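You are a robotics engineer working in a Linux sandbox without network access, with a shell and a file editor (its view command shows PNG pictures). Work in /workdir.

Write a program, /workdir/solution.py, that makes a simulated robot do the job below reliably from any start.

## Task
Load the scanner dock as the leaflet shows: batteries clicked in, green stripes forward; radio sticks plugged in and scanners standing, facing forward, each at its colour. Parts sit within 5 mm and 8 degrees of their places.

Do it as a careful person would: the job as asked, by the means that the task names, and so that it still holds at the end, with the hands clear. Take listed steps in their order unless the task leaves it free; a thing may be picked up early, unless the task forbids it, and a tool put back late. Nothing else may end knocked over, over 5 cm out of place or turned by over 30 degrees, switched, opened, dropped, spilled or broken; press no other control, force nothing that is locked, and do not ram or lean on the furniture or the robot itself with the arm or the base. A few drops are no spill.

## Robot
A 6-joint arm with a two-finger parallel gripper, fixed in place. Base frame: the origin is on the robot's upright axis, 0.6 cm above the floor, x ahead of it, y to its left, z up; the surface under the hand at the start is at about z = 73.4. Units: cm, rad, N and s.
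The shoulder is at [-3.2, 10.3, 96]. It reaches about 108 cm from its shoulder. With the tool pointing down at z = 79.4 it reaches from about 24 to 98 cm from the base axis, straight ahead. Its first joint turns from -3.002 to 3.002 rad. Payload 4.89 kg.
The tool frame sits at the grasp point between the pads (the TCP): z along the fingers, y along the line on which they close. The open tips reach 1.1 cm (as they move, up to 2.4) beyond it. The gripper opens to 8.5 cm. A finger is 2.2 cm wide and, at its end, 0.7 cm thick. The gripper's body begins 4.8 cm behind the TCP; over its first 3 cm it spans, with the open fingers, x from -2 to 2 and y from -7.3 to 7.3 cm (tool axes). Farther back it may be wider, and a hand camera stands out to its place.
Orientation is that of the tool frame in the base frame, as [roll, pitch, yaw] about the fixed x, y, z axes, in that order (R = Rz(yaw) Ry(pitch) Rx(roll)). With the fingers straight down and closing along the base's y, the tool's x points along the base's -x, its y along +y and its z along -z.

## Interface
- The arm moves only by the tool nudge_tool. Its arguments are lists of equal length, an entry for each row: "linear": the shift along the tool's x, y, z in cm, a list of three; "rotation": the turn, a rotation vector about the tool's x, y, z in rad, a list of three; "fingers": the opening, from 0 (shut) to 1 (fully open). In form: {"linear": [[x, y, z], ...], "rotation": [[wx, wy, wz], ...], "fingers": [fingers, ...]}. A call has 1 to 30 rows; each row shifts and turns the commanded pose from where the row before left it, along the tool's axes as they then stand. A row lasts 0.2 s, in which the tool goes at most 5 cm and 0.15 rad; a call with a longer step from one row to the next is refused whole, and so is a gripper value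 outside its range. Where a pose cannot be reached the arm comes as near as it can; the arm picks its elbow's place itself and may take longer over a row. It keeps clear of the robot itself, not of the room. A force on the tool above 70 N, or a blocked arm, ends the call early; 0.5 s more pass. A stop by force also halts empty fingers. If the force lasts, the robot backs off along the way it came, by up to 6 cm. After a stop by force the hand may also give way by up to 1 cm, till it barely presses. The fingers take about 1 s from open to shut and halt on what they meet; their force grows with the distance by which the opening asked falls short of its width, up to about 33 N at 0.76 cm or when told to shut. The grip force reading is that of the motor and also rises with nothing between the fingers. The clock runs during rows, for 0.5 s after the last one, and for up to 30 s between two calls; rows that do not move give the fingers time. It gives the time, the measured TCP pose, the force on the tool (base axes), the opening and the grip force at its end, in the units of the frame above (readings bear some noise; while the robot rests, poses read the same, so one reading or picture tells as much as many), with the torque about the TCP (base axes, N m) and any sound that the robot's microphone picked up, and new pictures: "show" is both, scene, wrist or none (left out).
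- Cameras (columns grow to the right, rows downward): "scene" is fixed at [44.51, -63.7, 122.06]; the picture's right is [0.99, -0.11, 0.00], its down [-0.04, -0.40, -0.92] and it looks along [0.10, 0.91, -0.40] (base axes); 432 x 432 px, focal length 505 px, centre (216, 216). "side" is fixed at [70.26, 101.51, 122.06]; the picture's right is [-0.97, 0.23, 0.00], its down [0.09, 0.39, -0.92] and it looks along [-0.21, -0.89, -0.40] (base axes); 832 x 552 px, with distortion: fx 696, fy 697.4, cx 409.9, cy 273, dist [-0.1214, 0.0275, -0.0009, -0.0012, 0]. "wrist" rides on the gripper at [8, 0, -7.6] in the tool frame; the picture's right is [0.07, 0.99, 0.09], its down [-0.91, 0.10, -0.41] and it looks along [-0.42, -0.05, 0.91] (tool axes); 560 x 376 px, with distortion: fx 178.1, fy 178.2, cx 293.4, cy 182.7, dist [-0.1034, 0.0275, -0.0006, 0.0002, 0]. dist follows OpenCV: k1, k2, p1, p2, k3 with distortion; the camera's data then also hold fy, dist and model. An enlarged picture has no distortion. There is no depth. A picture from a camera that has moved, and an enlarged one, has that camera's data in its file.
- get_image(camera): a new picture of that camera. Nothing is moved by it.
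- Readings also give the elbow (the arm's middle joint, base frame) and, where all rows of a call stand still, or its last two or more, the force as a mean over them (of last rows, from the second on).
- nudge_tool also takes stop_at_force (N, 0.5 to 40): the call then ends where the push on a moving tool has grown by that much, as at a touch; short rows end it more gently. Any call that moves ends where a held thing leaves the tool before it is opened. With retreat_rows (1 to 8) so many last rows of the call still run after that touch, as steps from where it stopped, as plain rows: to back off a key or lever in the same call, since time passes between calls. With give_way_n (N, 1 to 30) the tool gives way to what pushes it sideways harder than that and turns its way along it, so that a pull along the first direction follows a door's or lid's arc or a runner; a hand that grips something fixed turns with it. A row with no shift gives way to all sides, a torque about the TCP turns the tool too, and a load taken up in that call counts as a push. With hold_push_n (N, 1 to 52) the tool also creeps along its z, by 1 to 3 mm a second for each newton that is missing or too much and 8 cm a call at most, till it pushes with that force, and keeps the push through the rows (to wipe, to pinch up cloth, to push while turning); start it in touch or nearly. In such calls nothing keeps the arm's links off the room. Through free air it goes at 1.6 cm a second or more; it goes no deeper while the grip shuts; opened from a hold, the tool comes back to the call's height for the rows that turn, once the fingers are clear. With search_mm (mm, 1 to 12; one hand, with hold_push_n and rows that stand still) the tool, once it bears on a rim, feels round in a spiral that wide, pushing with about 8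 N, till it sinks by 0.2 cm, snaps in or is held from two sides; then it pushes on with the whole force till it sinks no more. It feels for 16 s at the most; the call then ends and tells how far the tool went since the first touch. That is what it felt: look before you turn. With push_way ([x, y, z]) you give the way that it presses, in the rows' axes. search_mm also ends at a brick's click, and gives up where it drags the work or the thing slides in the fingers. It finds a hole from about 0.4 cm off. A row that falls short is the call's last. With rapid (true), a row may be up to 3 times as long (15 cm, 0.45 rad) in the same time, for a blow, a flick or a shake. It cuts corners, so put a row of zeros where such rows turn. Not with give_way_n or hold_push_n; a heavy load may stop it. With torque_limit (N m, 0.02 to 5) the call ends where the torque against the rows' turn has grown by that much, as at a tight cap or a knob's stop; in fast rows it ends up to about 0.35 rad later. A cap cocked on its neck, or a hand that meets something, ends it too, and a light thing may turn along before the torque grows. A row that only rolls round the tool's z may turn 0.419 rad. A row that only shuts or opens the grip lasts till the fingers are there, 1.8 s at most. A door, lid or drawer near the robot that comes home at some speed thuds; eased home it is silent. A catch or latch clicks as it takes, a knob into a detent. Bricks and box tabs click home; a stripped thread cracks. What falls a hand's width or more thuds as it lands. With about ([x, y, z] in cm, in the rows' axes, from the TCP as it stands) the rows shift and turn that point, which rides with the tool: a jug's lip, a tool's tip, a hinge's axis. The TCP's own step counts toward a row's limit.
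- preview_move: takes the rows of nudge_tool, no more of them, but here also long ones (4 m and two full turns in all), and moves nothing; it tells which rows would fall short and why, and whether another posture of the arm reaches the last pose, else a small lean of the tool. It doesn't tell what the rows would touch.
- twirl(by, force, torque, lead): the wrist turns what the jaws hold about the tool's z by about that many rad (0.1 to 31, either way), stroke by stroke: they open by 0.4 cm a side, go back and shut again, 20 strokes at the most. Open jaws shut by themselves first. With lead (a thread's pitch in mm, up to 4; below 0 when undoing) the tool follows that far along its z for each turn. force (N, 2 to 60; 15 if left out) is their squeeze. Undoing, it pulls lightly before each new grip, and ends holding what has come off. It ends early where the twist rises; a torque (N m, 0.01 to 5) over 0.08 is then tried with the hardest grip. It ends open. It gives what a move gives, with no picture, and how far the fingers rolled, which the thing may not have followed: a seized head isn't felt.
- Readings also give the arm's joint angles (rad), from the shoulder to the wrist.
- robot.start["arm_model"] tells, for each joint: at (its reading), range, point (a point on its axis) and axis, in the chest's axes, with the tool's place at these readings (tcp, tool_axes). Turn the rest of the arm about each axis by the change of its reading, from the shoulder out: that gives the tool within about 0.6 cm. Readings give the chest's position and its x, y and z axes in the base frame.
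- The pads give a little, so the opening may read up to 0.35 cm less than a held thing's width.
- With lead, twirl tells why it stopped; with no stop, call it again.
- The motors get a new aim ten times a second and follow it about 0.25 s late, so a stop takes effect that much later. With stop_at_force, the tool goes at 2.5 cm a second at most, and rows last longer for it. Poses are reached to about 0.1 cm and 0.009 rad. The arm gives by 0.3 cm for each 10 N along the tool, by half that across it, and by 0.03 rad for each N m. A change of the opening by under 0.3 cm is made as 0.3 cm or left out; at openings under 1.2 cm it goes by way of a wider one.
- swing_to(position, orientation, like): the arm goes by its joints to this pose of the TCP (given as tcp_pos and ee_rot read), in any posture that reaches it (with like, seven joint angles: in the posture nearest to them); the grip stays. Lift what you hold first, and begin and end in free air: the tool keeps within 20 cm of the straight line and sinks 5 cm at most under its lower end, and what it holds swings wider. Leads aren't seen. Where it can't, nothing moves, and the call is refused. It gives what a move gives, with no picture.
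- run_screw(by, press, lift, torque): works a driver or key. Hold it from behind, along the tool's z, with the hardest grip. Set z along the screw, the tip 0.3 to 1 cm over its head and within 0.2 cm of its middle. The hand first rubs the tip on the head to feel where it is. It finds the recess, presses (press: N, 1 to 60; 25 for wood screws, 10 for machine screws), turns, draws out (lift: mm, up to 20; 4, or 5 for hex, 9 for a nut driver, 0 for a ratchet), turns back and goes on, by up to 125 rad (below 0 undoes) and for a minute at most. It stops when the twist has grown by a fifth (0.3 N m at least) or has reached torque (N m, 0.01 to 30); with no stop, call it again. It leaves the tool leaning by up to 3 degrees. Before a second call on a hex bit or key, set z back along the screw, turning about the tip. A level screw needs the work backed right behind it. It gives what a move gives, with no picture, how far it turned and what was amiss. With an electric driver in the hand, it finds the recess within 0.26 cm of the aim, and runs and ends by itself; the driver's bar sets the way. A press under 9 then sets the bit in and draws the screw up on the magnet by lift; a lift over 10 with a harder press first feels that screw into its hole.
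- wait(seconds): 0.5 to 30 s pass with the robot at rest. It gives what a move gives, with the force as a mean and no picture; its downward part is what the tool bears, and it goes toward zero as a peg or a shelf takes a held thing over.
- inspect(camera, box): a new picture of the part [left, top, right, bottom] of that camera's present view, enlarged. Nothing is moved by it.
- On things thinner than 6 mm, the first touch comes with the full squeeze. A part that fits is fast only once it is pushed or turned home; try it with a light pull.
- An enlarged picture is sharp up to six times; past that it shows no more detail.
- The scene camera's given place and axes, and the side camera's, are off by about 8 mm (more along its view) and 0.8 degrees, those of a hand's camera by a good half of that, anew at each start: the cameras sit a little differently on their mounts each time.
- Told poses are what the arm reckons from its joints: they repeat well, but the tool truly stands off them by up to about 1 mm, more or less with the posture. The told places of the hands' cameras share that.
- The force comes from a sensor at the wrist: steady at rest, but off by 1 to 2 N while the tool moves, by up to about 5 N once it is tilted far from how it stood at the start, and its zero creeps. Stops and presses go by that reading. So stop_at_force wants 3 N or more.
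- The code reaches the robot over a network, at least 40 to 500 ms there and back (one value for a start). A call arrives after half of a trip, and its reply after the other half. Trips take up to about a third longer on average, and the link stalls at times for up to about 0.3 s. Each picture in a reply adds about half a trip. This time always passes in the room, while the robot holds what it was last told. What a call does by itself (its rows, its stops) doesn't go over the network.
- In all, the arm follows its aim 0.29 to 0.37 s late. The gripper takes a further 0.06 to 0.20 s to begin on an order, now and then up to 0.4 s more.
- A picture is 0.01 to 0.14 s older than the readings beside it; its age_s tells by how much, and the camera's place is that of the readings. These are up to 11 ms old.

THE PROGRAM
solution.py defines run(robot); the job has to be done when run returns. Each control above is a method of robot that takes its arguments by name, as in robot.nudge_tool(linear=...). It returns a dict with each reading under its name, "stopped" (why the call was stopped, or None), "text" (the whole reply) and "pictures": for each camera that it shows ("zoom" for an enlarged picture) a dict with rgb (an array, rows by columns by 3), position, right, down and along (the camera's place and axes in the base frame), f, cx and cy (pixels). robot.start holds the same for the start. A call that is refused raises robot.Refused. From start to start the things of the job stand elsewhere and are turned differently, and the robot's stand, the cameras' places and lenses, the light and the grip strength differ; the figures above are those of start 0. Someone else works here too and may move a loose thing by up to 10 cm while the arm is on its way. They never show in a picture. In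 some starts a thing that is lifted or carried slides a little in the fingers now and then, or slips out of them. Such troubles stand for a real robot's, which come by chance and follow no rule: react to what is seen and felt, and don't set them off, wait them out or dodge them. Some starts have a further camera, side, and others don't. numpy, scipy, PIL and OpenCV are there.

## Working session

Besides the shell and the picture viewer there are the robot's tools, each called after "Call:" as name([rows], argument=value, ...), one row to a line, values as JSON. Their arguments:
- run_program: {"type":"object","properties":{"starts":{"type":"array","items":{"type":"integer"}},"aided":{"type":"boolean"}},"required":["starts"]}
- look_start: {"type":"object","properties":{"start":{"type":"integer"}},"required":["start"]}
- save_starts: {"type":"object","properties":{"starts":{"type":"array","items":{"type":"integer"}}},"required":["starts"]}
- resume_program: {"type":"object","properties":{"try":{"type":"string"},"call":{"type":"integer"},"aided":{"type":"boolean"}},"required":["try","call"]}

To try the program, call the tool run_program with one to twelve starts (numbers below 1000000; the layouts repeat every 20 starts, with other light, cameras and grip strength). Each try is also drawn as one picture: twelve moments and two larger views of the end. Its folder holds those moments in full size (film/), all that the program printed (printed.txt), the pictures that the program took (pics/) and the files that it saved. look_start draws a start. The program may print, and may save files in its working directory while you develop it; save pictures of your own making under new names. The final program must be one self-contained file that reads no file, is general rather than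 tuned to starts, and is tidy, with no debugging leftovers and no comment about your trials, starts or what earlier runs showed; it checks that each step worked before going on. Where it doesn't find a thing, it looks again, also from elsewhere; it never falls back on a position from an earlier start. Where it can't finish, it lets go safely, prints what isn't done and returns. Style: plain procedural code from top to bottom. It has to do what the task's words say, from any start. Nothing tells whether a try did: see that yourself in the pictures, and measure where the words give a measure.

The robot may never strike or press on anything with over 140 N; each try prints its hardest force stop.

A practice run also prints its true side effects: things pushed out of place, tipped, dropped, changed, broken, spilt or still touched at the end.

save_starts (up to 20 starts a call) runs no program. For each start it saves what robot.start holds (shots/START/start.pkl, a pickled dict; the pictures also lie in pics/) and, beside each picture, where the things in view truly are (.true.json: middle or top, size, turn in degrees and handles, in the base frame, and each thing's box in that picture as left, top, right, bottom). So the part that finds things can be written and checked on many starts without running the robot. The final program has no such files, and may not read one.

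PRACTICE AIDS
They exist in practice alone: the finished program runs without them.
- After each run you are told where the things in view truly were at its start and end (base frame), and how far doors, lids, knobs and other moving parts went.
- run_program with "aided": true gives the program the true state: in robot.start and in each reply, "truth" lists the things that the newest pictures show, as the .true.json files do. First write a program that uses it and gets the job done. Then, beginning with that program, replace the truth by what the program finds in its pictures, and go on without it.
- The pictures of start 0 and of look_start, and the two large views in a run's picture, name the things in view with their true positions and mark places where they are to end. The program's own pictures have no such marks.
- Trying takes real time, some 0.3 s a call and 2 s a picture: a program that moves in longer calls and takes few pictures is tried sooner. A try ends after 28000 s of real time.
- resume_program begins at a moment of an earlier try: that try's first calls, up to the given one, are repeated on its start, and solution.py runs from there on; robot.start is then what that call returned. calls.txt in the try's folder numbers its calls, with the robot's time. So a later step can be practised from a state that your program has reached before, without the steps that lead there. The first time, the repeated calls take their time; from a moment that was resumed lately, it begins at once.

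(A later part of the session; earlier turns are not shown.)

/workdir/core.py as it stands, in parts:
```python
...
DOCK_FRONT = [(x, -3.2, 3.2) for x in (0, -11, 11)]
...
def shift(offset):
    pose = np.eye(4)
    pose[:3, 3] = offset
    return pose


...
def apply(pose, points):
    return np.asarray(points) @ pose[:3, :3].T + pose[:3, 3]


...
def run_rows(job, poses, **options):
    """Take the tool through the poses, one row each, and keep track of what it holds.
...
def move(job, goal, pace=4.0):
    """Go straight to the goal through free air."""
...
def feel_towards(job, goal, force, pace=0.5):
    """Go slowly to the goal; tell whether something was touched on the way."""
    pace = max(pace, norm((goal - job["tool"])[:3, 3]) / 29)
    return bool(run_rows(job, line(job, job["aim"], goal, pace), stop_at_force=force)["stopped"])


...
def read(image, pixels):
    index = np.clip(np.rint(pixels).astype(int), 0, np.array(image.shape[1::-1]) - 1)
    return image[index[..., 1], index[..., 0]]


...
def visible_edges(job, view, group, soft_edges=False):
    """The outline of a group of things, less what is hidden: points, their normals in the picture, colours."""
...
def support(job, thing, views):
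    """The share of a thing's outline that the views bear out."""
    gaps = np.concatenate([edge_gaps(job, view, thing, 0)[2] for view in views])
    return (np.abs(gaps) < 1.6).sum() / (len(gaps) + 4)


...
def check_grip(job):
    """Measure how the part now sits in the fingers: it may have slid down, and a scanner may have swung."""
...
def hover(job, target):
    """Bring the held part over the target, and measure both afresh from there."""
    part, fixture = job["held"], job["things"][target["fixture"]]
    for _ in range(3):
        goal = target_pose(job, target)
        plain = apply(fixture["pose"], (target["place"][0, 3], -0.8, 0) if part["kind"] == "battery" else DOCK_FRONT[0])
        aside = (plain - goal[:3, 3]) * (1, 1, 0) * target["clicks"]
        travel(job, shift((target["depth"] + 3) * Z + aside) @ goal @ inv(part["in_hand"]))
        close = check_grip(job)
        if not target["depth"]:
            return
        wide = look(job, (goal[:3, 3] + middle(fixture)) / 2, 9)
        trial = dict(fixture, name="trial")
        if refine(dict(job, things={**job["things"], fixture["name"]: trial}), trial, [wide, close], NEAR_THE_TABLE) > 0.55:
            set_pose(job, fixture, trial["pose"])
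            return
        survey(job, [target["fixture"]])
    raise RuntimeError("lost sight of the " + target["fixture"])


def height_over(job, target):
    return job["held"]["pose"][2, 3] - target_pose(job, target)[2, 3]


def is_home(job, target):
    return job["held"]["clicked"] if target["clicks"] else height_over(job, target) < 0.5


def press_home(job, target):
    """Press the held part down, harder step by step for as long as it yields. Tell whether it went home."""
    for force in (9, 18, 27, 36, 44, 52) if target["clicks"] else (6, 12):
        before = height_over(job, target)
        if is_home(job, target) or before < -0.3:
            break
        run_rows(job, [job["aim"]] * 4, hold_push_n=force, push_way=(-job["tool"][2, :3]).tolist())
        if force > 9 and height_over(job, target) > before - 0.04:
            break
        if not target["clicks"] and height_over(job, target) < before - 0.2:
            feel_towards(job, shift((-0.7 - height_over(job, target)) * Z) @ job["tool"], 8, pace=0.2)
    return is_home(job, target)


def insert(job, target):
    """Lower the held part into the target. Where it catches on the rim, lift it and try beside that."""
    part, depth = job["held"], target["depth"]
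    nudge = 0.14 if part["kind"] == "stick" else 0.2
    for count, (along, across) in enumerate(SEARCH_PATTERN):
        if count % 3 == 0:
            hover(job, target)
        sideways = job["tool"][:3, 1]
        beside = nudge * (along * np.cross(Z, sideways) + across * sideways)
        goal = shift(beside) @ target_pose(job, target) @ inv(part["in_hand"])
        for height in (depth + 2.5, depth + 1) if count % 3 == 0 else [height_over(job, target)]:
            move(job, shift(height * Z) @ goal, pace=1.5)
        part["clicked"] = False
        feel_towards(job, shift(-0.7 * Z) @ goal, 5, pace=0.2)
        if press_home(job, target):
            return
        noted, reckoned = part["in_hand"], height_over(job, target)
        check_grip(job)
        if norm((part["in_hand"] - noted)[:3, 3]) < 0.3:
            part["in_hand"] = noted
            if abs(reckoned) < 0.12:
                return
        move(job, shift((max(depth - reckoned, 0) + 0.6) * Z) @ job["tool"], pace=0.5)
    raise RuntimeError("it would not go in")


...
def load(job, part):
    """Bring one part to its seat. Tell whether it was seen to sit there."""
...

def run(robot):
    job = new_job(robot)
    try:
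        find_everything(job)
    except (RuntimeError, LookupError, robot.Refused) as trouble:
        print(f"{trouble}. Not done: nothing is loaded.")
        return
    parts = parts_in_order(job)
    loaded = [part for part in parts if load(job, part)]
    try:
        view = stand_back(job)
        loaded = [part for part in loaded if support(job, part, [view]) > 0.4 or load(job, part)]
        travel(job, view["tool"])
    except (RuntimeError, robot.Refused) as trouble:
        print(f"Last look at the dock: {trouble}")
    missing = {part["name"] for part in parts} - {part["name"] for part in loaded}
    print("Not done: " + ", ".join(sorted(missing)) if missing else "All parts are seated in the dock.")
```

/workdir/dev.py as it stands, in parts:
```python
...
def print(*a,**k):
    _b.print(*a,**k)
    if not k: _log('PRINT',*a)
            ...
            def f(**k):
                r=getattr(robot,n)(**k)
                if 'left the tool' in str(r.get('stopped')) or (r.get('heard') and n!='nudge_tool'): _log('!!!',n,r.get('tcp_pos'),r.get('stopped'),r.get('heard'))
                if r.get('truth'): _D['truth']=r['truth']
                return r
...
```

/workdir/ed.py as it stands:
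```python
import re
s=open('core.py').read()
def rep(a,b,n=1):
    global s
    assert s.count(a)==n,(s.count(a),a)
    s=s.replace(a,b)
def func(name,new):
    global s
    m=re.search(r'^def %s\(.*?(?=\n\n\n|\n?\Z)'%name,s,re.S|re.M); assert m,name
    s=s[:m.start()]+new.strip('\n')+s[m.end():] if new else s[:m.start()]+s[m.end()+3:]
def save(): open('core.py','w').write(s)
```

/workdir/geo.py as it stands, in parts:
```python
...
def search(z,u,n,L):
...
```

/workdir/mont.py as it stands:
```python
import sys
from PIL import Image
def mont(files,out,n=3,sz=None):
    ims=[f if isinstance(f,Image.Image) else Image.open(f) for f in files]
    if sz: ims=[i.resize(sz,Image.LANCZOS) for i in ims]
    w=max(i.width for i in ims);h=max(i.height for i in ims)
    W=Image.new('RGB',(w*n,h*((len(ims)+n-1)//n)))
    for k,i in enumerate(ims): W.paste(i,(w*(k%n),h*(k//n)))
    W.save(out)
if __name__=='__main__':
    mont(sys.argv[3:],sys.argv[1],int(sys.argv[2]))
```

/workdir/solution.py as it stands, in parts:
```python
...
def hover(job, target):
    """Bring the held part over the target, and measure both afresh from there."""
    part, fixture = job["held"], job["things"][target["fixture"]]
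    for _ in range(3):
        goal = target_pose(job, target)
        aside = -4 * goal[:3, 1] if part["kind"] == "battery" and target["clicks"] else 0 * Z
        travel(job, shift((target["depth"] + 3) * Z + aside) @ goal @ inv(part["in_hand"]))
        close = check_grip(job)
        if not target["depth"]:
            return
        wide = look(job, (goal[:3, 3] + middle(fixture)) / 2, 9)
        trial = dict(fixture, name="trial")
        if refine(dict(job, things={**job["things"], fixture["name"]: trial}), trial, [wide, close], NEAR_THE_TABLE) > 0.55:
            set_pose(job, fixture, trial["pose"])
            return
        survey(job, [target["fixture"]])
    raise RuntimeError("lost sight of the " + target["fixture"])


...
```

```bash
cd /workdir && cat > e3.py <<'EOF'
from ed import *
rep('''        plain = apply(fixture["pose"], (target["place"][0, 3], -0.8, 0) if part["kind"] == "battery" else DOCK_FRONT[0])
        aside = (plain - goal[:3, 3]) * (1, 1, 0) * target["clicks"]
''','''        aside = -4 * goal[:3, 1] if part["kind"] == "battery" and target["clicks"] else 0 * Z
''')
func('press_home','''
def press_home(job, target, trial_force):
    """Press the held part down, beyond the trial force only for as long as it yields. Tell whether it went home."""
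    for force in (9, 18, 27, 36, 44, 52) if target["clicks"] else (6, 12):
        before = height_over(job, target)
        if is_home(job, target) or before < -0.5:
            break
        run_rows(job, [job["aim"]] * 4, hold_push_n=force, push_way=(-job["tool"][2, :3]).tolist())
        if force >= trial_force and height_over(job, target) > before - 0.04:
            break
        if not target["clicks"] and height_over(job, target) < before - 0.2:
            feel_towards(job, shift((-0.7 - height_over(job, target)) * Z) @ job["tool"], 8, pace=0.2)
    return is_home(job, target)
''')
rep('''        if press_home(job, target):
            return
        noted, reckoned = part["in_hand"], height_over(job, target)
        check_grip(job)
        if norm((part["in_hand"] - noted)[:3, 3]) < 0.3:
            part["in_hand"] = noted
            if abs(reckoned) < 0.12:
                return
        move(job, shift((max(depth - reckoned, 0) + 0.6) * Z) @ job["tool"], pace=0.5)
''','''        if press_home(job, target, 18 + 9 * (count // 3)):
            return
        move(job, shift((max(depth - height_over(job, target), 0) + 0.6) * Z) @ job["tool"], pace=0.5)
        check_grip(job)
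''')
rep('''support(job, part, [view]) > 0.4 or load(job, part)]''','''not seems_gone(job, part, view) or load(job, part)]''')
rep('''def run(robot):''','''def seems_gone(job, part, view):
    return len(visible_edges(job, view, [part])[0]) > 20 and support(job, part, [view]) < 0.3


def run(robot):''')
save()
EOF
python e3.py; cat core.py dev.py > solution.py; cat > summ.py <<'EOF'
import sys,glob,re
for d in sorted(glob.glob(f'runs/{sys.argv[1]}_start*'),key=lambda d:int(d.split('start')[1])):
    L=open(d+'/out.txt').read().split('\n'); print('==',d)
    name=None; seq=[]; 
    for l in L:
        m=re.search(r'examine (\w+ \w+) (\w+)',l)
        if m:
            name=m.group(1)
            e=re.search(r'ERR \[(.*?)\]',l)
            if m.group(2)=='False' or (e and max(abs(float(x)) for x in e.group(1).split())>0.17): print(l[:170])
        if ' grip pic' in l:
            e=re.search(r'ERR \[(.*?)\]',l)
            if e and max(abs(float(x)) for x in e.group(1).split())>0.25: print(name,l[:170])
        if ' rows ' in l:
            h=re.search(r'\[\s*(\S+)\s+(\S+)\s*\] h=(\S+)',l); f=re.search(r"hold_push_n': (\d+)",l)
            if h and 'TOUCH' in l: seq.append('|(%s,%s)T%s'%h.groups())
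            elif h and f: seq.append('%s:%s%s'%(f.group(1),h.group(3),'*' if 'snap' in l else ''))
            else: print(l[:230])
        if 'inserted' in l or ('PRINT' in l and seq):
            if 'stick' in name or sum(s[0]=='|' for s in seq)>1 or len(sys.argv)>2: print('  ',name,' '.join(seq))
            seq=[]
        if 'PRINT' in l or 'Trace' in l or 'Error' in l or 'fallen' in l: print(l[:170])
EOF
```

```text
(no output)
```

Call:
run_program(starts=[15,14,2,5,7,8], aided=true)

```text
start 15: the program ran to its end; ended at 727 s after 443 calls; force stops 0; side effects: none; picture: runs/018_start15/film.png
truly, at the start (base frame, cm): scanner dock middle [77.1, -25.7, 76.7], turned 76.0 degrees; yellow stocktake scanner middle [100.6, -1.8, 82.0], turned -118.0 degrees; blue stocktake scanner middle [96.1, -10.3, 82.0], turned -119.0 degrees; scanner battery middle [66.3, -49.2, 77.3], turned 38.0 degrees; scanner battery middle [62.0, -52.5, 77.3], turned -142.0 degrees; scanner battery middle [57.7, -55.8, 77.3], turned -144.0 degrees; yellow radio stick middle [61.1, -45.6, 76.5], turned 38.0 degrees; blue radio stick middle [55.6, -49.9, 76.5], turned 38.0 degrees; battery holder middle [60.2, -50.2, 74.7], turned -142.0 degrees
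truly, at the end (base frame, cm): scanner dock middle [77.1, -25.7, 76.7], turned 76.0 degrees; yellow stocktake scanner middle [79.6, 9.0, 81.3], turned -118.0 degrees; blue stocktake scanner middle [80.1, -13.6, 84.6], turned 76.0 degrees; scanner battery middle [75.4, -19.7, 79.9], turned 76.0 degrees; scanner battery middle [74.0, -25.0, 79.9], turned 76.0 degrees; scanner battery middle [72.7, -30.2, 79.9], turned 76.0 degrees; yellow radio stick middle [79.3, -32.0, 78.2], turned -14.0 degrees; blue radio stick middle [82.0, -21.3, 78.2], turned 166.0 degrees; battery holder middle [60.2, -50.2, 74.7], turned -142.0 degrees; scanner dock leaflet middle [98.5, -44.8, 86.7], turned -128.0 degrees
yellow scanner: it would not go in
could not find the holder
Not done: yellow scanner

start 14: the program ran to its end; ended at 376 s after 251 calls; force stops 0; side effects: none; picture: runs/018_start14/film.png
truly, at the start (base frame, cm): scanner dock middle [78.1, -26.8, 78.2], turned -122.0 degrees; yellow stocktake scanner middle [94.9, -10.4, 83.5], turned -124.0 degrees; blue stocktake scanner middle [100.3, -2.4, 83.5], turned -125.0 degrees; scanner battery middle [62.9, -51.1, 78.8], turned 43.0 degrees; scanner battery middle [58.9, -54.7, 78.8], turned -137.0 degrees; scanner battery middle [55.0, -58.4, 78.8], turned 43.0 degrees; yellow radio stick middle [52.3, -52.7, 78.0], turned 43.0 degrees; blue radio stick middle [57.4, -47.9, 78.0], turned 43.0 degrees
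truly, at the end (base frame, cm): scanner dock middle [78.1, -26.8, 78.2], turned -122.0 degrees; yellow stocktake scanner middle [84.9, -16.4, 86.1], turned -122.0 degrees; blue stocktake scanner middle [71.7, -37.3, 86.1], turned -122.0 degrees; scanner battery middle [80.8, -28.5, 81.4], turned -122.0 degrees; scanner battery middle [78.0, -33.1, 81.4], turned -122.0 degrees; scanner battery middle [83.7, -23.9, 81.4], turned -122.0 degrees; yellow radio stick middle [78.0, -20.2, 79.7], turned 148.0 degrees; blue radio stick middle [72.2, -29.5, 79.7], turned 148.0 degrees; scanner dock leaflet middle [90.8, -49.3, 88.2], turned -123.0 degrees; battery holder middle [56.8, -52.4, 76.2], turned -137.0 degrees; scanner holder middle [99.3, -7.6, 76.6], turned -124.0 degrees
All parts are seated in the dock.

start 2: the program ran to its end; ended at 432 s after 242 calls; force stops 0; side effects: none; picture: runs/018_start2/film.png
truly, at the start (base frame, cm): scanner dock middle [71.4, -26.6, 77.4], turned -124.0 degrees; yellow stocktake scanner middle [88.4, 0.3, 82.6], turned -119.0 degrees; blue stocktake scanner middle [83.7, -8.1, 82.6], turned -119.0 degrees; scanner battery middle [56.3, -45.8, 78.0], turned 64.0 degrees; scanner battery middle [53.9, -50.7, 78.0], turned -116.0 degrees; scanner battery middle [51.6, -55.6, 78.0], turned 64.0 degrees; yellow radio stick middle [50.1, -44.9, 77.1], turned -113.0 degrees; blue radio stick middle [47.0, -51.2, 77.1], turned -116.0 degrees; duster middle [10.1, -71.0, 76.1], its own corners [[7.6, -71.9, 74.4], [13.0, -82.6, 74.4], [19.2, -59.0, 74.6], [-2.2, -61.5, 74.6]], 37% lying open; battery holder middle [51.2, -49.4, 75.4], turned -116.0 degrees
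truly, at the end (base frame, cm): scanner dock middle [71.4, -26.6, 77.4], turned -124.0 degrees; yellow stocktake scanner middle [78.3, -16.3, 85.2], turned -124.0 degrees; blue stocktake scanner middle [64.7, -37.0, 85.2], turned -124.0 degrees; scanner battery middle [77.1, -23.9, 80.6], turned -124.0 degrees; scanner battery middle [71.1, -32.9, 80.6], turned -124.0 degrees; scanner battery middle [74.1, -28.4, 80.6], turned -124.0 degrees; yellow radio stick middle [71.5, -20.0, 78.8], turned -33.0 degrees; blue radio stick middle [65.4, -29.2, 78.8], turned -34.0 degrees; scanner dock leaflet middle [94.4, -37.6, 87.4], turned -131.0 degrees; battery holder middle [51.2, -49.4, 75.4], turned -116.0 degrees; scanner holder middle [87.9, -4.9, 75.8], turned -119.0 degrees
All parts are seated in the dock.

start 5: the program ran to its end; ended at 462 s after 253 calls; force stops 0; side effects: none; picture: runs/018_start5/film.png
truly, at the start (base frame, cm): scanner dock middle [60.1, 35.7, 77.1], turned -97.0 degrees; yellow stocktake scanner middle [60.1, 68.8, 82.4], turned -89.0 degrees; blue stocktake scanner middle [60.3, 59.2, 82.4], turned -89.0 degrees; scanner battery middle [64.4, 13.3, 77.7], turned 95.0 degrees; scanner battery middle [64.9, 7.9, 77.7], turned -82.0 degrees; scanner battery middle [65.4, 2.5, 77.7], turned 95.0 degrees; yellow radio stick middle [59.2, 3.8, 76.9], turned 100.0 degrees; blue radio stick middle [58.6, 10.8, 76.9], turned 95.0 degrees; battery holder middle [61.9, 7.6, 75.1], turned -85.0 degrees; duster middle [48.3, -38.5, 75.8], its own corners [[47.2, -40.9, 74.1], [58.6, -44.5, 74.1], [46.0, -23.6, 74.4], [32.9, -40.6, 74.3]], 37% lying open
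truly, at the end (base frame, cm): scanner dock middle [60.1, 35.7, 77.1], turned -97.0 degrees; yellow stocktake scanner middle [61.7, 48.0, 85.0], turned -97.0 degrees; blue stocktake scanner middle [58.7, 23.5, 85.0], turned -97.0 degrees; scanner battery middle [62.6, 30.0, 80.3], turned -97.0 degrees; scanner battery middle [63.9, 40.7, 80.3], turned -97.0 degrees; scanner battery middle [63.2, 35.3, 80.3], turned -97.0 degrees; yellow radio stick middle [57.2, 41.6, 78.6], turned 173.0 degrees; blue radio stick middle [55.8, 30.7, 78.6], turned 173.0 degrees; battery holder middle [61.8, 7.6, 75.1], turned -84.0 degrees; scanner dock leaflet middle [83.3, 43.2, 87.1], turned -88.0 degrees; scanner holder middle [62.2, 64.0, 75.5], turned -89.0 degrees
All parts are seated in the dock.

start 7: the program ran to its end; ended at 394 s after 235 calls; force stops 0; side effects: none; picture: runs/018_start7/film.png
truly, at the start (base frame, cm): scanner dock middle [59.3, -35.8, 77.9], turned -141.0 degrees; yellow stocktake scanner middle [90.3, -13.8, 83.1], turned -157.0 degrees; blue stocktake scanner middle [81.4, -17.5, 83.1], turned -157.0 degrees; scanner battery middle [41.1, -54.7, 78.5], turned -144.0 degrees; scanner battery middle [36.9, -58.0, 78.5], turned -143.0 degrees; scanner battery middle [32.7, -61.4, 78.5], turned 39.0 degrees; yellow radio stick middle [35.9, -51.2, 77.6], turned -141.0 degrees; blue radio stick middle [30.4, -55.6, 77.6], turned -141.0 degrees
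truly, at the end (base frame, cm): scanner dock middle [59.3, -35.8, 77.9], turned -141.0 degrees; yellow stocktake scanner middle [69.0, -28.0, 85.7], turned -141.0 degrees; blue stocktake scanner middle [49.7, -43.7, 85.7], turned -141.0 degrees; scanner battery middle [57.1, -41.7, 81.1], turned -141.0 degrees; scanner battery middle [61.3, -38.3, 81.1], turned -140.0 degrees; scanner battery middle [65.5, -34.8, 81.1], turned -141.0 degrees; yellow radio stick middle [61.3, -29.5, 79.3], turned -50.0 degrees; blue radio stick middle [52.8, -36.5, 79.3], turned -51.0 degrees; scanner dock leaflet middle [70.8, -57.3, 87.8], turned -140.0 degrees; battery holder middle [35.0, -55.7, 75.9], turned -141.0 degrees
All parts are seated in the dock.

start 8: the program ran to its end; ended at 432 s after 241 calls; force stops 0; side effects: none; picture: runs/018_start8/film.png
truly, at the start (base frame, cm): scanner dock middle [72.7, -33.3, 76.4], turned -126.0 degrees; yellow stocktake scanner middle [93.1, -1.9, 81.6], turned -129.0 degrees; blue stocktake scanner middle [87.1, -9.4, 81.6], turned -129.0 degrees; scanner battery middle [58.7, -54.3, 77.0], turned 37.0 degrees; scanner battery middle [54.4, -57.5, 77.0], turned -143.0 degrees; scanner battery middle [50.1, -60.7, 77.0], turned 36.0 degrees; yellow radio stick middle [53.6, -50.6, 76.1], turned 32.0 degrees; blue radio stick middle [48.0, -54.8, 76.1], turned -147.0 degrees
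truly, at the end (base frame, cm): scanner dock middle [72.7, -33.3, 76.4], turned -126.0 degrees; yellow stocktake scanner middle [80.2, -23.4, 84.2], turned -126.0 degrees; blue stocktake scanner middle [65.5, -43.5, 84.2], turned -126.0 degrees; scanner battery middle [75.3, -35.2, 79.6], turned -127.0 degrees; scanner battery middle [72.1, -39.6, 79.6], turned -126.0 degrees; scanner battery middle [78.5, -30.9, 79.6], turned -127.0 degrees; yellow radio stick middle [73.1, -26.8, 77.8], turned 143.0 degrees; blue radio stick middle [66.5, -35.6, 77.8], turned -37.0 degrees; scanner dock leaflet middle [88.8, -50.4, 86.4], turned -131.0 degrees; battery holder middle [52.6, -55.2, 74.4], turned -143.0 degrees
All parts are seated in the dock.
```

```bash
cd /workdir && python summ.py 018
```

```text
== runs/018_start2
   yellow stick |(-0.04,-0.01)T0.71 9:0.68 18:0.44 27:0.02*
   blue stick |(-0.07,0.)T0.79 9:0.69 18:0.63 27:-0.04*
 431.5 PRINT All parts are seated in the dock.
== runs/018_start5
   yellow stick |(-0.04,0.05)T0.77 9:0.70 18:0.51 27:0.00*
   blue stick |(-0.04,-0.01)T0.70 9:0.60 18:0.39 27:-0.08*
 460.8 PRINT All parts are seated in the dock.
== runs/018_start7
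   yellow stick |(0.,-0.03)T0.70 9:0.56 18:0.07*
   blue stick |(-0.07,-0.)T0.95 9:0.80 18:0.54 27:0.07*
 393.0 PRINT All parts are seated in the dock.
== runs/018_start8
   blue stick |(0.,-0.01)T1.12 9:0.86 18:0.67 27:0.17*
   yellow stick |(-0.05,-0.03)T0.83 9:0.74 18:0.46 27:0.06*
 431.6 PRINT All parts are seated in the dock.
== runs/018_start14
   yellow stick |(-0.02,-0.02)T0.79 9:0.60 18:0.05*
   blue stick |(-0.02,-0.03)T0.94 9:0.85 18:0.58 27:0.16*
 375.8 PRINT All parts are seated in the dock.
== runs/018_start15
   blue stick |(-0.02,0.01)T0.65 9:0.59 18:0.41 27:-0.10*
   yellow stick |(-0.03,0.02)T1.06 9:1.06 18:0.68 27:0.20*
blue scanner  365.8    grip pic53 sup[0.64, 0.65, 0.66, 0.53, 0.44] [-0.72 -0.15 15.72] [13.   0.4] [ 80.09 -13.69  88.71] yaw 75.7 tilt 0.9 ERR [-0.41  0.01  0.11] yaw 0.7 truetilt 3
blue scanner  375.1    grip pic54 sup[0.65, 0.65, 0.64, 0.54, 0.55] [-0.72 -0.14 15.69] [13.   0.3] [ 79.96 -13.59  88.74] yaw 75.7 tilt 0.1 ERR [-0.34  0.01  0.14] yaw 0.7 truetilt 4
blue scanner  384.3    grip pic55 sup[0.58, 0.58, 0.53, 0.48, 0.45] [-1.01 -0.2  15.75] [14.   0.5] [ 80.43 -13.76  88.66] yaw 75.7 tilt 1.2 ERR [-0.27 -0.06  0.06] yaw 0.7 truetilt 4
blue scanner  387.1    grip pic56 sup[0.61, 0.61, 0.61, 0.49, 0.5] [-0.8  -0.22 15.7 ] [13.1  0.6] [ 80.07 -13.64  91.04] yaw 75.7 tilt 0.8 ERR [-0.33 -0.04  0.14] yaw 0.7 truetilt 3
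blue scanner  398.2    grip pic58 sup[0.59, 0.58, 0.53, 0.59, 0.51] [-0.68 -0.17 15.71] [12.8  0.5] [ 80.05 -13.65  88.69] yaw 75.7 tilt 0.5 ERR [-0.35  0.05  0.09] yaw 0.7 truetilt 4
   blue scanner |(0.02,0.05)T3.51 6:3.51 12:3.51 |(0.14,-0.01)T3.54 6:3.55 12:3.54 |(-0.17,-0.01)T3.59 6:3.59 12:3.59 |(-0.07,-0.)T3.57 6:3.57 12:3.57 |(0.42,0.06)T3.35 6:3.03 |(0.37,-0.08)T0.26
yellow scanner  447.6    grip pic64 sup[0.2, 0.34, 0.34, 0.35, 0.26] [ 1.93  0.   13.65] [-14.9  -0. ] [ 73.92 -37.65  91.21] yaw 75.7 tilt 0.2 ERR [-1.78  0.65  3.01] yaw -0.3 truetilt
yellow scanner  459.9    grip pic66 sup[0.18, 0.36, 0.44, 0.36, 0.34] [ 2.19  0.04 14.91] [-14.5   0. ] [ 73.98 -37.93  87.96] yaw 75.8 tilt 0.6 ERR [-1.72  0.47 -0.74] yaw -0.2 truetil
yellow scanner  469.4    grip pic67 sup[0.34, 0.34, 0.32, 0.47, 0.35] [ 2.19  0.04 14.91] [-14.5   0. ] [ 74.18 -37.77  88.63] yaw 75.8 tilt 0.2 ERR [-1.72  0.43 -0.77] yaw -0.2 truetil
yellow scanner  479.8    grip pic68 sup[0.39, 0.39, 0.35, 0.23, 0.39] [ 1.97  0.15 15.03] [-13.9  -0.1] [ 73.54 -37.62  88.47] yaw 75.7 tilt 0.6 ERR [-1.96  0.38 -0.83] yaw -0.3 truetil
yellow scanner  482.8    grip pic69 sup[0.33, 0.33, 0.33, 0.33, 0.2] [ 1.97  0.15 15.03] [-13.9  -0.1] [ 74.   -37.71  90.96] yaw 75.8 tilt 0.5 ERR [-2.    0.39 -0.84] yaw -0.2 truetilt
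yellow scanner  494.8    grip pic71 sup[0.35, 0.35, 0.32, 0.37, 0.35] [ 1.97  0.15 15.03] [-13.9  -0.1] [ 73.94 -37.7   88.53] yaw 75.7 tilt 0.5 ERR [-1.96  0.4  -0.97] yaw -0.3 truetil
yellow scanner  504.9    grip pic72 sup[0.34, 0.34, 0.36, 0.4, 0.34] [ 1.97  0.15 15.03] [-13.9  -0.1] [ 74.4  -37.81  88.59] yaw 75.8 tilt 0.1 ERR [-1.9   0.39 -0.91] yaw -0.2 truetilt
yellow scanner  515.2    grip pic73 sup[0.36, 0.36, 0.37, 0.36, 0.3] [ 1.99  0.17 15.01] [-13.9  -0.2] [ 73.53 -37.58  88.64] yaw 75.8 tilt 0.1 ERR [-1.97  0.42 -0.86] yaw -0.2 truetilt
yellow scanner  518.0    grip pic74 sup[0.33, 0.33, 0.33, 0.29, 0.34] [ 1.99  0.17 15.01] [-13.9  -0.2] [ 73.97 -37.75  90.98] yaw 75.8 tilt 0.1 ERR [-1.93  0.35 -0.92] yaw -0.2 truetil
yellow scanner  530.2    grip pic76 sup[0.37, 0.37, 0.29, 0.36, 0.37] [ 1.95  0.18 15.01] [-13.9  -0.2] [ 73.99 -37.71  88.58] yaw 75.7 tilt 0.4 ERR [-1.91  0.39 -0.92] yaw -0.3 truetil
yellow scanner  540.4    grip pic77 sup[0.37, 0.37, 0.36, 0.34, 0.36] [ 1.94  0.14 15.03] [-13.9  -0.2] [ 73.88 -38.06  88.62] yaw 76.0 tilt 0.2 ERR [-1.92  0.44 -0.88] yaw -0.0 truetil
yellow scanner  550.6    grip pic78 sup[0.34, 0.34, 0.34, 0.38, 0.33] [ 1.94  0.14 15.03] [-13.9  -0.2] [ 74.12 -37.31  88.68] yaw 75.4 tilt 0.3 ERR [-1.98  0.49 -0.92] yaw 0.4 truetilt
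yellow scanner  553.4    grip pic79 sup[0.34, 0.34, 0.34, 0.35, 0.25] [ 1.94  0.14 15.03] [-13.9  -0.2] [ 73.91 -37.66  90.98] yaw 76.0 tilt 0.3 ERR [-1.99  0.44 -0.92] yaw -0.0 truetil
yellow scanner  565.7    grip pic81 sup[0.39, 0.39, 0.39, 0.31, 0.34] [ 1.95  0.21 15.01] [-13.8  -0.3] [ 73.96 -37.77  88.61] yaw 75.9 tilt 0.1 ERR [-1.94  0.33 -0.89] yaw -0.1 truetil
yellow scanner  575.9    grip pic82 sup[0.37, 0.36, 0.37, 0.35, 0.23] [ 1.96  0.18 15.05] [-13.8  -0.2] [ 74.63 -37.89  88.52] yaw 75.9 tilt 0.4 ERR [-1.97  0.41 -0.88] yaw -0.1 truetil
yellow scanner  586.1    grip pic83 sup[0.31, 0.32, 0.36, 0.36, 0.34] [ 1.96  0.18 15.05] [-13.8  -0.2] [ 73.41 -37.51  88.62] yaw 75.4 tilt 0.3 ERR [-1.99  0.39 -0.98] yaw 0.4 truetilt
   yellow scanner |(0.09,0.23)T4.13 6:4.09 12:4.11 |(0.24,0.1)T2.80 6:2.80 12:2.79 |(-0.23,-0.01)T2.77 6:2.77 12:2.77 |(-0.07,-0.05)T2.69 6:2.69 12:2.69 |(0.45,-0.01)T2.74 6:2.73 12:2.73 |(-0.38,-0.05)T2.65 6:2.65 12:2.61 |(0.1,-0.06)T2.66 6:2.66 12:2.66 |(0.04,0.38)T2.71 6:2.71 12:2.70 |(0.04,-0.38)T2.70 6:2.68 12:2.68 |(-0.04,0.02)T2.65 6:2.65 12:2.68 |(0.7,0.13)T2.77 6:2.76 12:2.76 |(-0.53,-0.12)T2.57 6:2.57 12:2.56 |(-10.54,44.62)T-0.37
 603.9 PRINT yellow scanner: it would not go in
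 611.0 examine yellow scanner False True pic85 sup[0.14, '..', 0.23] [100.59  -1.82  81.98] yaw -117.9 tilt 0.1 ERR [ 20.99 -10.82   0.68] yaw 0.1 truetilt 179 seat 46.02
 718.0 PRINT could not find the holder
 726.3 PRINT Not done: yellow scanner
```

```bash
cd /workdir && grep -n "scanner" runs/018_start15/out.txt | cut -c1-200; awk '$1>340 && $1<470 && (/picked|grip pic|plan/)' runs/018_start15/out.txt | cut -c1-220; awk '$1>586' runs/018_start15/out.txt | cut -c1-220; python vw.py 018_start15 50:51 51:52 63:64 64:65 66:67 83:84
```

```text
62: 325.7 examine blue scanner True True pic49 sup[0.79] [ 96.12 -10.34  81.99] yaw -119.3 tilt 0.2 ERR [ 0.02 -0.04 -0.01] yaw -0.3 truetilt 0 seat 20.08 2.881
89: 414.2 examine blue scanner True True pic60 sup[0.75, '..', 0.75] [ 80.1  -13.61  84.56] yaw 75.6 tilt 0.5 ERR [ 0.1  -0.01 -0.04] yaw -0.4 truetilt 0 seat 0.11 0.008
90: 421.8 examine yellow scanner True True pic62 sup[0.86] [100.59  -1.82  81.98] yaw -117.9 tilt 0.1 ERR [-0.01 -0.02 -0.02] yaw 0.1 truetilt 0 seat 46.02 2.905
150: 603.9 PRINT yellow scanner: it would not go in
151: 611.0 examine yellow scanner False True pic85 sup[0.14, '..', 0.23] [100.59  -1.82  81.98] yaw -117.9 tilt 0.1 ERR [ 20.99 -10.82   0.68] yaw 0.1 truetilt 179 seat 46.02 2.905
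165: 726.3 PRINT Not done: yellow scanner
 343.2    picked pic50 sup[0.69] 5.4 [-0.99 -0.   15.26] [14.6  0. ]
 354.6    grip pic51 sup[0.61, 0.62, 0.62, 0.48, 0.52] [-0.96 -0.05 15.75] [13.8 -0. ] [ 80.06 -13.75  90.51] yaw 76.0 tilt 0.8 ERR [-0.24  0.05  0.11] yaw 0.0 truetilt 2
 365.8    grip pic53 sup[0.64, 0.65, 0.66, 0.53, 0.44] [-0.72 -0.15 15.72] [13.   0.4] [ 80.09 -13.69  88.71] yaw 75.7 tilt 0.9 ERR [-0.41  0.01  0.11] yaw 0.7 truetilt 3
 375.1    grip pic54 sup[0.65, 0.65, 0.64, 0.54, 0.55] [-0.72 -0.14 15.69] [13.   0.3] [ 79.96 -13.59  88.74] yaw 75.7 tilt 0.1 ERR [-0.34  0.01  0.14] yaw 0.7 truetilt 4
 384.3    grip pic55 sup[0.58, 0.58, 0.53, 0.48, 0.45] [-1.01 -0.2  15.75] [14.   0.5] [ 80.43 -13.76  88.66] yaw 75.7 tilt 1.2 ERR [-0.27 -0.06  0.06] yaw 0.7 truetilt 4
 387.1    grip pic56 sup[0.61, 0.61, 0.61, 0.49, 0.5] [-0.8  -0.22 15.7 ] [13.1  0.6] [ 80.07 -13.64  91.04] yaw 75.7 tilt 0.8 ERR [-0.33 -0.04  0.14] yaw 0.7 truetilt 3
 398.2    grip pic58 sup[0.59, 0.58, 0.53, 0.59, 0.51] [-0.68 -0.17 15.71] [12.8  0.5] [ 80.05 -13.65  88.69] yaw 75.7 tilt 0.5 ERR [-0.35  0.05  0.09] yaw 0.7 truetilt 4
 421.8    plan pitch -15 width 5.4 open 7.8 dock [-12.4   2.2   3.2] [[2.1, 0.3, 0.1, 0.0], [6.3, 2.8, 0.1, 0.0]]
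 435.6    picked pic63 sup[0.9] 5.44 [ 1.93  0.   13.65] [-14.9  -0. ]
 447.6    grip pic64 sup[0.2, 0.34, 0.34, 0.35, 0.26] [ 1.93  0.   13.65] [-14.9  -0. ] [ 73.92 -37.65  91.21] yaw 75.7 tilt 0.2 ERR [-1.78  0.65  3.01] yaw -0.3 truetilt 6
 459.9    grip pic66 sup[0.18, 0.36, 0.44, 0.36, 0.34] [ 2.19  0.04 14.91] [-14.5   0. ] [ 73.98 -37.93  87.96] yaw 75.8 tilt 0.6 ERR [-1.72  0.47 -0.74] yaw -0.2 truetilt 6
 469.4    grip pic67 sup[0.34, 0.34, 0.32, 0.47, 0.35] [ 2.19  0.04 14.91] [-14.5   0. ] [ 74.18 -37.77  88.63] yaw 75.8 tilt 0.2 ERR [-1.72  0.43 -0.77] yaw -0.2 truetilt 6
 586.1    grip pic83 sup[0.31, 0.32, 0.36, 0.36, 0.34] [ 1.96  0.18 15.05] [-13.8  -0.2] [ 73.41 -37.51  88.62] yaw 75.4 tilt 0.3 ERR [-1.99  0.39 -0.98] yaw 0.4 truetilt 7
 600.6       rows {'stop_at_force': 5} [100.87, -2.15, 91.35] [1.6, -0.7, 0.5] 5.4 ['TOUCH'] [-10.54  44.62] h=-0.37
 603.9 PRINT yellow scanner: it would not go in
 611.0 examine yellow scanner False True pic85 sup[0.14, '..', 0.23] [100.59  -1.82  81.98] yaw -117.9 tilt 0.1 ERR [ 20.99 -10.82   0.68] yaw 0.1 truetilt 179 seat 46.02 2.905
 616.5 find holder False [0.41] pic86 sup[0.14] 
 624.9 find holder False [0.37] pic87 sup[0.12] 
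 634.4 find holder False [0.43] pic88 sup[0.2] 
 643.5 find holder False [0.33] pic89 sup[] 
 653.8 find holder False [0.43] pic90 sup[0.21] 
 662.5 find holder False [0.46] pic91 sup[0.25] 
 674.4 find holder False [0.36] pic92 sup[0.28] 
 682.3 find holder False [0.36] pic93 sup[0.12] 
 691.2 find holder False [0.51] pic94 sup[0.25] 
 701.0 find holder False [0.39] pic95 sup[0.15] 
 711.9 find holder False [0.41] pic96 sup[0.3] 
 718.0 find holder False [None] pic97 sup[] 
 718.0 PRINT could not find the holder
 726.3 PRINT Not done: yellow scanner
 726.3 cpu 58.745269736000004
```

View /workdir/v.png

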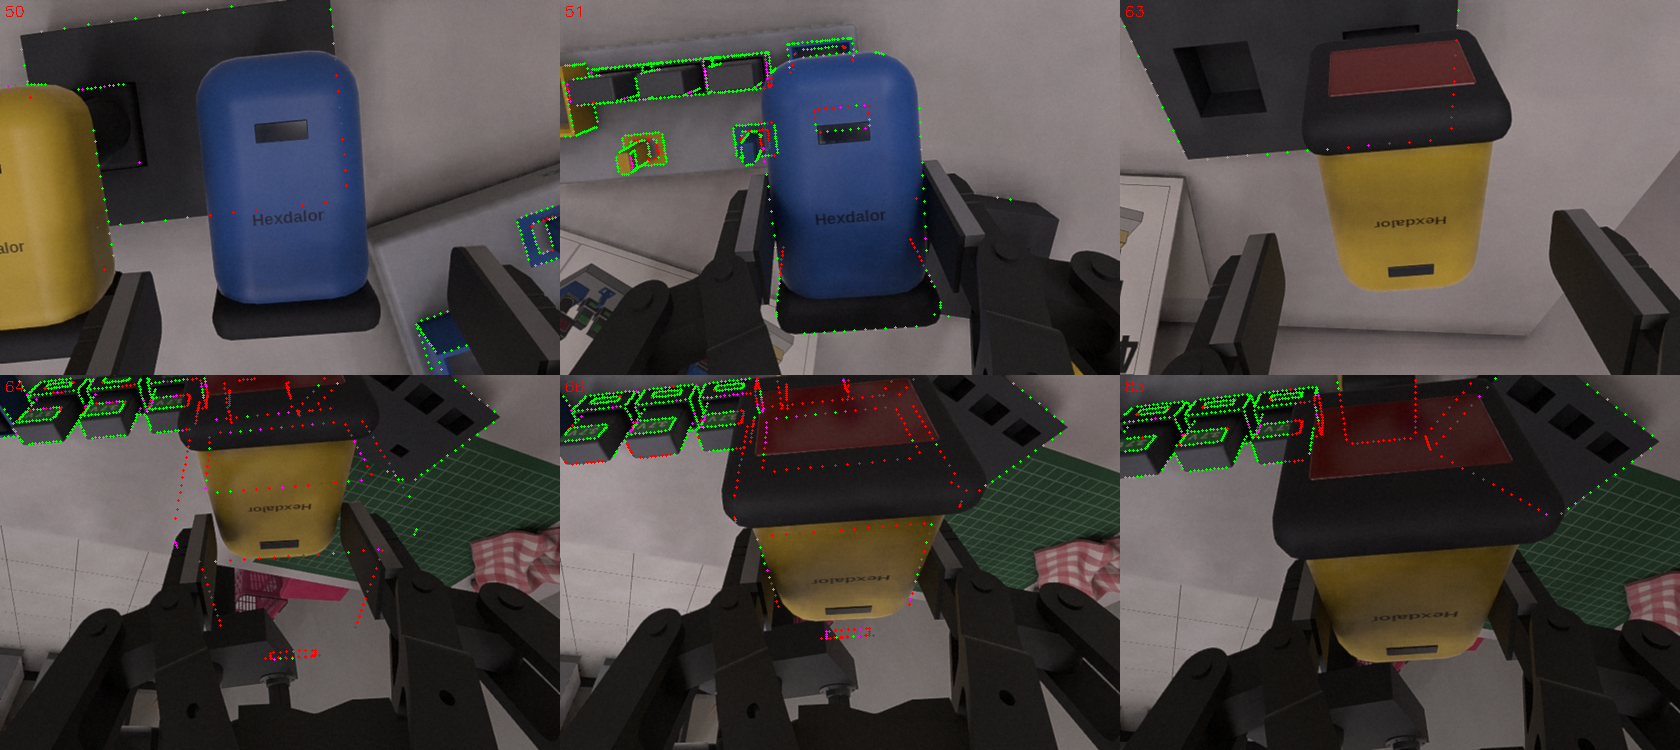

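```bash
cd /workdir && awk '$2>420 && $2<462' runs/018_start15/calls.txt | tr '\n' ';'; cat > solution.py <<'EOF'
import numpy as np
from scipy.spatial.transform import Rotation
def run(robot):
    s=robot.start
    r=robot.get_image(camera='wrist')
    R=Rotation.from_euler('xyz',s['ee_rot']).as_matrix()
    for t in r['truth']:
        if t['name'].startswith('yellow stock'): print(s['t'],s['tcp_pos'],s['ee_rot'],s['width'],s['ft_force'],t['centre'],t['tilt'],np.round((np.array(t['centre'])-s['tcp_pos'])@R,2))
EOF
```

```text
258 420.1 s nudge_tool;259 420.2 s inspect;260 421.8 s nudge_tool;261 421.9 s inspect;262 424.3 s nudge_tool;263 426.0 s nudge_tool;264 427.6 s nudge_tool;265 428.6 s nudge_tool;266 428.8 s inspect;267 431.8 s nudge_tool;268 433.6 s nudge_tool;269 435.6 s nudge_tool;270 437.5 s nudge_tool;271 438.9 s nudge_tool;272 444.4 s nudge_tool;273 445.9 s nudge_tool;274 447.6 s nudge_tool;275 447.7 s inspect;276 448.2 s inspect;277 449.5 s nudge_tool;278 450.6 s nudge_tool;279 451.6 s nudge_tool;280 452.9 s nudge_tool;281 454.1 s nudge_tool;282 455.8 s nudge_tool;283 457.4 s nudge_tool;284 458.7 s nudge_tool;285 459.9 s nudge_tool;286 460.1 s inspect;287 461.5 s nudge_tool;
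```

Call:
resume_program(try="018_start15", call=269, aided=true)

```text
start 15: the program ran to its end; ended at 436 s after 1 calls; force stops 0; side effects: wj scanner yellow is still touched; picture: runs/019_start15/film.png
truly, at the start (base frame, cm): scanner dock middle [77.1, -25.7, 76.7], turned 76.0 degrees; yellow stocktake scanner middle [100.6, -1.8, 82.0], turned -118.0 degrees; blue stocktake scanner middle [96.1, -10.3, 82.0], turned -119.0 degrees; scanner battery middle [66.3, -49.2, 77.3], turned 38.0 degrees; scanner battery middle [62.0, -52.5, 77.3], turned -142.0 degrees; scanner battery middle [57.7, -55.8, 77.3], turned -144.0 degrees; yellow radio stick middle [61.1, -45.6, 76.5], turned 38.0 degrees; blue radio stick middle [55.6, -49.9, 76.5], turned 38.0 degrees; battery holder middle [60.2, -50.2, 74.7], turned -142.0 degrees
truly, at the end (base frame, cm): scanner dock middle [77.1, -25.7, 76.7], turned 76.0 degrees; yellow stocktake scanner middle [100.1, -1.6, 83.5], turned -117.0 degrees; blue stocktake scanner middle [80.0, -13.6, 84.6], turned 76.0 degrees; scanner battery middle [75.4, -19.7, 79.9], turned 76.0 degrees; scanner battery middle [74.0, -25.0, 79.9], turned 75.0 degrees; scanner battery middle [72.7, -30.2, 79.9], turned 76.0 degrees; yellow radio stick middle [79.3, -32.0, 78.2], turned -15.0 degrees; blue radio stick middle [82.0, -21.3, 78.2], turned 166.0 degrees; scanner holder middle [100.1, -7.0, 75.1], turned -118.0 degrees; scanner dock leaflet middle [98.5, -44.8, 86.7], turned -128.0 degrees
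435.6 [100.91, -1.97, 92.62] [3.14, 0.265, 2.656] 5.44 [1.9, -0.9, -2.5] [100.1, -1.6, 83.5] 5 [ 3.25 -0.06  8.57]
```

Call:
resume_program(try="018_start15", call=271, aided=true)

```text
start 15: the program ran to its end; ended at 438 s after 1 calls; force stops 0; side effects: none; picture: runs/020_start15/film.png
truly, at the start (base frame, cm): scanner dock middle [77.1, -25.7, 76.7], turned 76.0 degrees; yellow stocktake scanner middle [100.6, -1.8, 82.0], turned -118.0 degrees; blue stocktake scanner middle [96.1, -10.3, 82.0], turned -119.0 degrees; scanner battery middle [66.3, -49.2, 77.3], turned 38.0 degrees; scanner battery middle [62.0, -52.5, 77.3], turned -142.0 degrees; scanner battery middle [57.7, -55.8, 77.3], turned -144.0 degrees; yellow radio stick middle [61.1, -45.6, 76.5], turned 38.0 degrees; blue radio stick middle [55.6, -49.9, 76.5], turned 38.0 degrees; battery holder middle [60.2, -50.2, 74.7], turned -142.0 degrees
truly, at the end (base frame, cm): scanner dock middle [77.1, -25.7, 76.7], turned 76.0 degrees; yellow stocktake scanner middle [99.9, -1.5, 82.2], turned -118.0 degrees; blue stocktake scanner middle [80.0, -13.6, 84.6], turned 76.0 degrees; scanner battery middle [75.4, -19.7, 79.9], turned 76.0 degrees; scanner battery middle [74.0, -25.0, 79.9], turned 75.0 degrees; scanner battery middle [72.7, -30.2, 79.9], turned 76.0 degrees; yellow radio stick middle [79.3, -32.0, 78.2], turned -15.0 degrees; blue radio stick middle [82.0, -21.3, 78.2], turned 166.0 degrees; scanner holder middle [100.1, -7.0, 75.1], turned -118.0 degrees; scanner dock leaflet middle [98.5, -44.8, 86.7], turned -128.0 degrees
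437.8 [93.69, -1.85, 93.21] [3.136, 0.005, 2.656] 0.0 [0.8, -0.6, -0.2] [99.9, -1.5, 82.2] 7 [-5.27  3.15 11.05]
```

Call:
resume_program(try="018_start15", call=272, aided=true)

```text
start 15: the program ran to its end; ended at 445 s after 1 calls; force stops 0; side effects: wj scanner yellow is still touched; picture: runs/021_start15/film.png
truly, at the start (base frame, cm): scanner dock middle [77.1, -25.7, 76.7], turned 76.0 degrees; yellow stocktake scanner middle [100.6, -1.8, 82.0], turned -118.0 degrees; blue stocktake scanner middle [96.1, -10.3, 82.0], turned -119.0 degrees; scanner battery middle [66.3, -49.2, 77.3], turned 38.0 degrees; scanner battery middle [62.0, -52.5, 77.3], turned -142.0 degrees; scanner battery middle [57.7, -55.8, 77.3], turned -144.0 degrees; yellow radio stick middle [61.1, -45.6, 76.5], turned 38.0 degrees; blue radio stick middle [55.6, -49.9, 76.5], turned 38.0 degrees; battery holder middle [60.2, -50.2, 74.7], turned -142.0 degrees
truly, at the end (base frame, cm): scanner dock middle [77.1, -25.7, 76.7], turned 76.0 degrees; yellow stocktake scanner middle [77.8, -38.9, 101.5], turned 75.0 degrees; blue stocktake scanner middle [80.1, -13.6, 84.6], turned 76.0 degrees; scanner battery middle [75.4, -19.7, 79.9], turned 76.0 degrees; scanner battery middle [74.0, -25.0, 79.9], turned 75.0 degrees; scanner battery middle [72.7, -30.2, 79.9], turned 76.0 degrees; yellow radio stick middle [79.3, -32.0, 78.2], turned -15.0 degrees; blue radio stick middle [82.0, -21.3, 78.2], turned 166.0 degrees; scanner dock leaflet middle [98.5, -44.8, 86.7], turned -128.0 degrees; battery holder middle [60.2, -50.2, 74.7], turned -142.0 degrees
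444.4 [73.53, -37.58, 109.41] [3.14, 0.002, -0.25] 5.4 [0.4, -0.8, -2.4] [77.8, -38.9, 101.5] 21 [4.48 0.21 7.9 ]
```

```bash
cd /workdir && cat > solution.py <<'EOF'
import numpy as np
from scipy.spatial.transform import Rotation
def run(robot):
    s=robot.start
    for i in range(11):
        R=Rotation.from_euler('xyz',s['ee_rot']).as_matrix()
        s=robot.nudge_tool(linear=[(R.T@[0,0,0.5*(i>0)]).tolist()],rotation=[[0,0,0]],fingers=[0],show='wrist')
        for t in s['truth']:
            if t['name'].startswith('yellow stock'): print(s['t'],s['tcp_pos'],s['ee_rot'][1],s['width'],s['grip_force'],s['ft_force'],s['wrist_torque'],t['centre'],t['tilt'],np.round((np.array(t['centre'])-s['tcp_pos'])@R,2))
EOF
```

```text
(no output)
```

Call:
resume_program(try="018_start15", call=268, aided=true)

```text
start 15: the program ran to its end; ended at 446 s after 11 calls; force stops 0; side effects: wj scanner yellow is still touched; picture: runs/022_start15/film.png
truly, at the start (base frame, cm): scanner dock middle [77.1, -25.7, 76.7], turned 76.0 degrees; yellow stocktake scanner middle [100.6, -1.8, 82.0], turned -118.0 degrees; blue stocktake scanner middle [96.1, -10.3, 82.0], turned -119.0 degrees; scanner battery middle [66.3, -49.2, 77.3], turned 38.0 degrees; scanner battery middle [62.0, -52.5, 77.3], turned -142.0 degrees; scanner battery middle [57.7, -55.8, 77.3], turned -144.0 degrees; yellow radio stick middle [61.1, -45.6, 76.5], turned 38.0 degrees; blue radio stick middle [55.6, -49.9, 76.5], turned 38.0 degrees; battery holder middle [60.2, -50.2, 74.7], turned -142.0 degrees
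truly, at the end (base frame, cm): scanner dock middle [77.1, -25.7, 76.7], turned 76.0 degrees; yellow stocktake scanner middle [100.5, -1.8, 84.8], turned -118.0 degrees; blue stocktake scanner middle [80.0, -13.6, 84.6], turned 76.0 degrees; scanner battery middle [75.4, -19.7, 79.9], turned 76.0 degrees; scanner battery middle [74.0, -25.0, 79.9], turned 75.0 degrees; scanner battery middle [72.7, -30.2, 79.9], turned 76.0 degrees; yellow radio stick middle [79.3, -32.0, 78.2], turned -15.0 degrees; blue radio stick middle [82.0, -21.3, 78.2], turned 166.0 degrees; scanner holder middle [100.1, -7.0, 75.1], turned -118.0 degrees; scanner dock leaflet middle [98.5, -44.8, 86.7], turned -128.0 degrees
434.6 [100.89, -1.97, 87.7] 0.265 5.4 31.6 [2.1, 0.0, 0.0] [-0.03, 0.3, -0.06] [100.6, -1.8, 82.0] 0 [1.82 0.01 5.41]
435.8 [100.91, -1.95, 88.15] 0.265 5.4 31.7 [1.5, -0.9, -2.5] [0.08, 0.17, -0.03] [100.6, -1.8, 82.4] 0 [ 1.84 -0.02  5.46]
436.9 [100.85, -1.96, 88.65] 0.267 5.4 31.2 [1.7, -0.8, -2.4] [0.09, 0.21, -0.04] [100.5, -1.8, 82.9] 0 [ 1.88 -0.03  5.45]
438.0 [100.9, -1.96, 89.18] 0.265 5.4 31.4 [1.7, -0.4, -2.0] [0.04, 0.22, -0.05] [100.6, -1.8, 83.5] 0 [ 1.83 -0.01  5.39]
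439.2 [100.9, -1.97, 89.75] 0.267 5.4 9.0 [1.7, -0.2, -0.3] [0.05, 0.19, -0.06] [100.5, -1.8, 82.0] 0 [ 2.45 -0.05  7.37]
440.3 [100.9, -1.96, 90.12] 0.265 5.4 31.6 [1.8, -0.5, -2.6] [0.05, 0.21, -0.04] [100.6, -1.8, 82.3] 0 [ 2.39 -0.02  7.45]
441.5 [100.83, -1.94, 90.7] 0.267 5.4 31.4 [1.7, -0.5, -2.2] [0.06, 0.22, -0.04] [100.5, -1.8, 82.9] 0 [ 2.39 -0.04  7.43]
442.7 [100.88, -1.98, 91.1] 0.265 5.4 31.7 [1.7, -0.5, -2.1] [0.04, 0.22, -0.05] [100.5, -1.8, 83.3] 0 [ 2.46 -0.03  7.41]
443.8 [100.88, -2.0, 91.67] 0.265 5.4 31.7 [1.7, -0.5, -2.4] [0.04, 0.22, -0.05] [100.6, -1.8, 83.9] 0 [2.36 0.03 7.41]
444.9 [100.92, -1.98, 92.13] 0.265 5.4 31.5 [1.7, -1.2, -2.3] [0.13, 0.22, -0.02] [100.6, -1.8, 84.3] 0 [ 2.4  -0.    7.46]
446.0 [100.88, -1.97, 92.64] 0.265 5.4 31.5 [1.6, -0.9, -2.7] [0.1, 0.2, -0.03] [100.5, -1.8, 84.8] 0 [ 2.45 -0.04  7.46]
```

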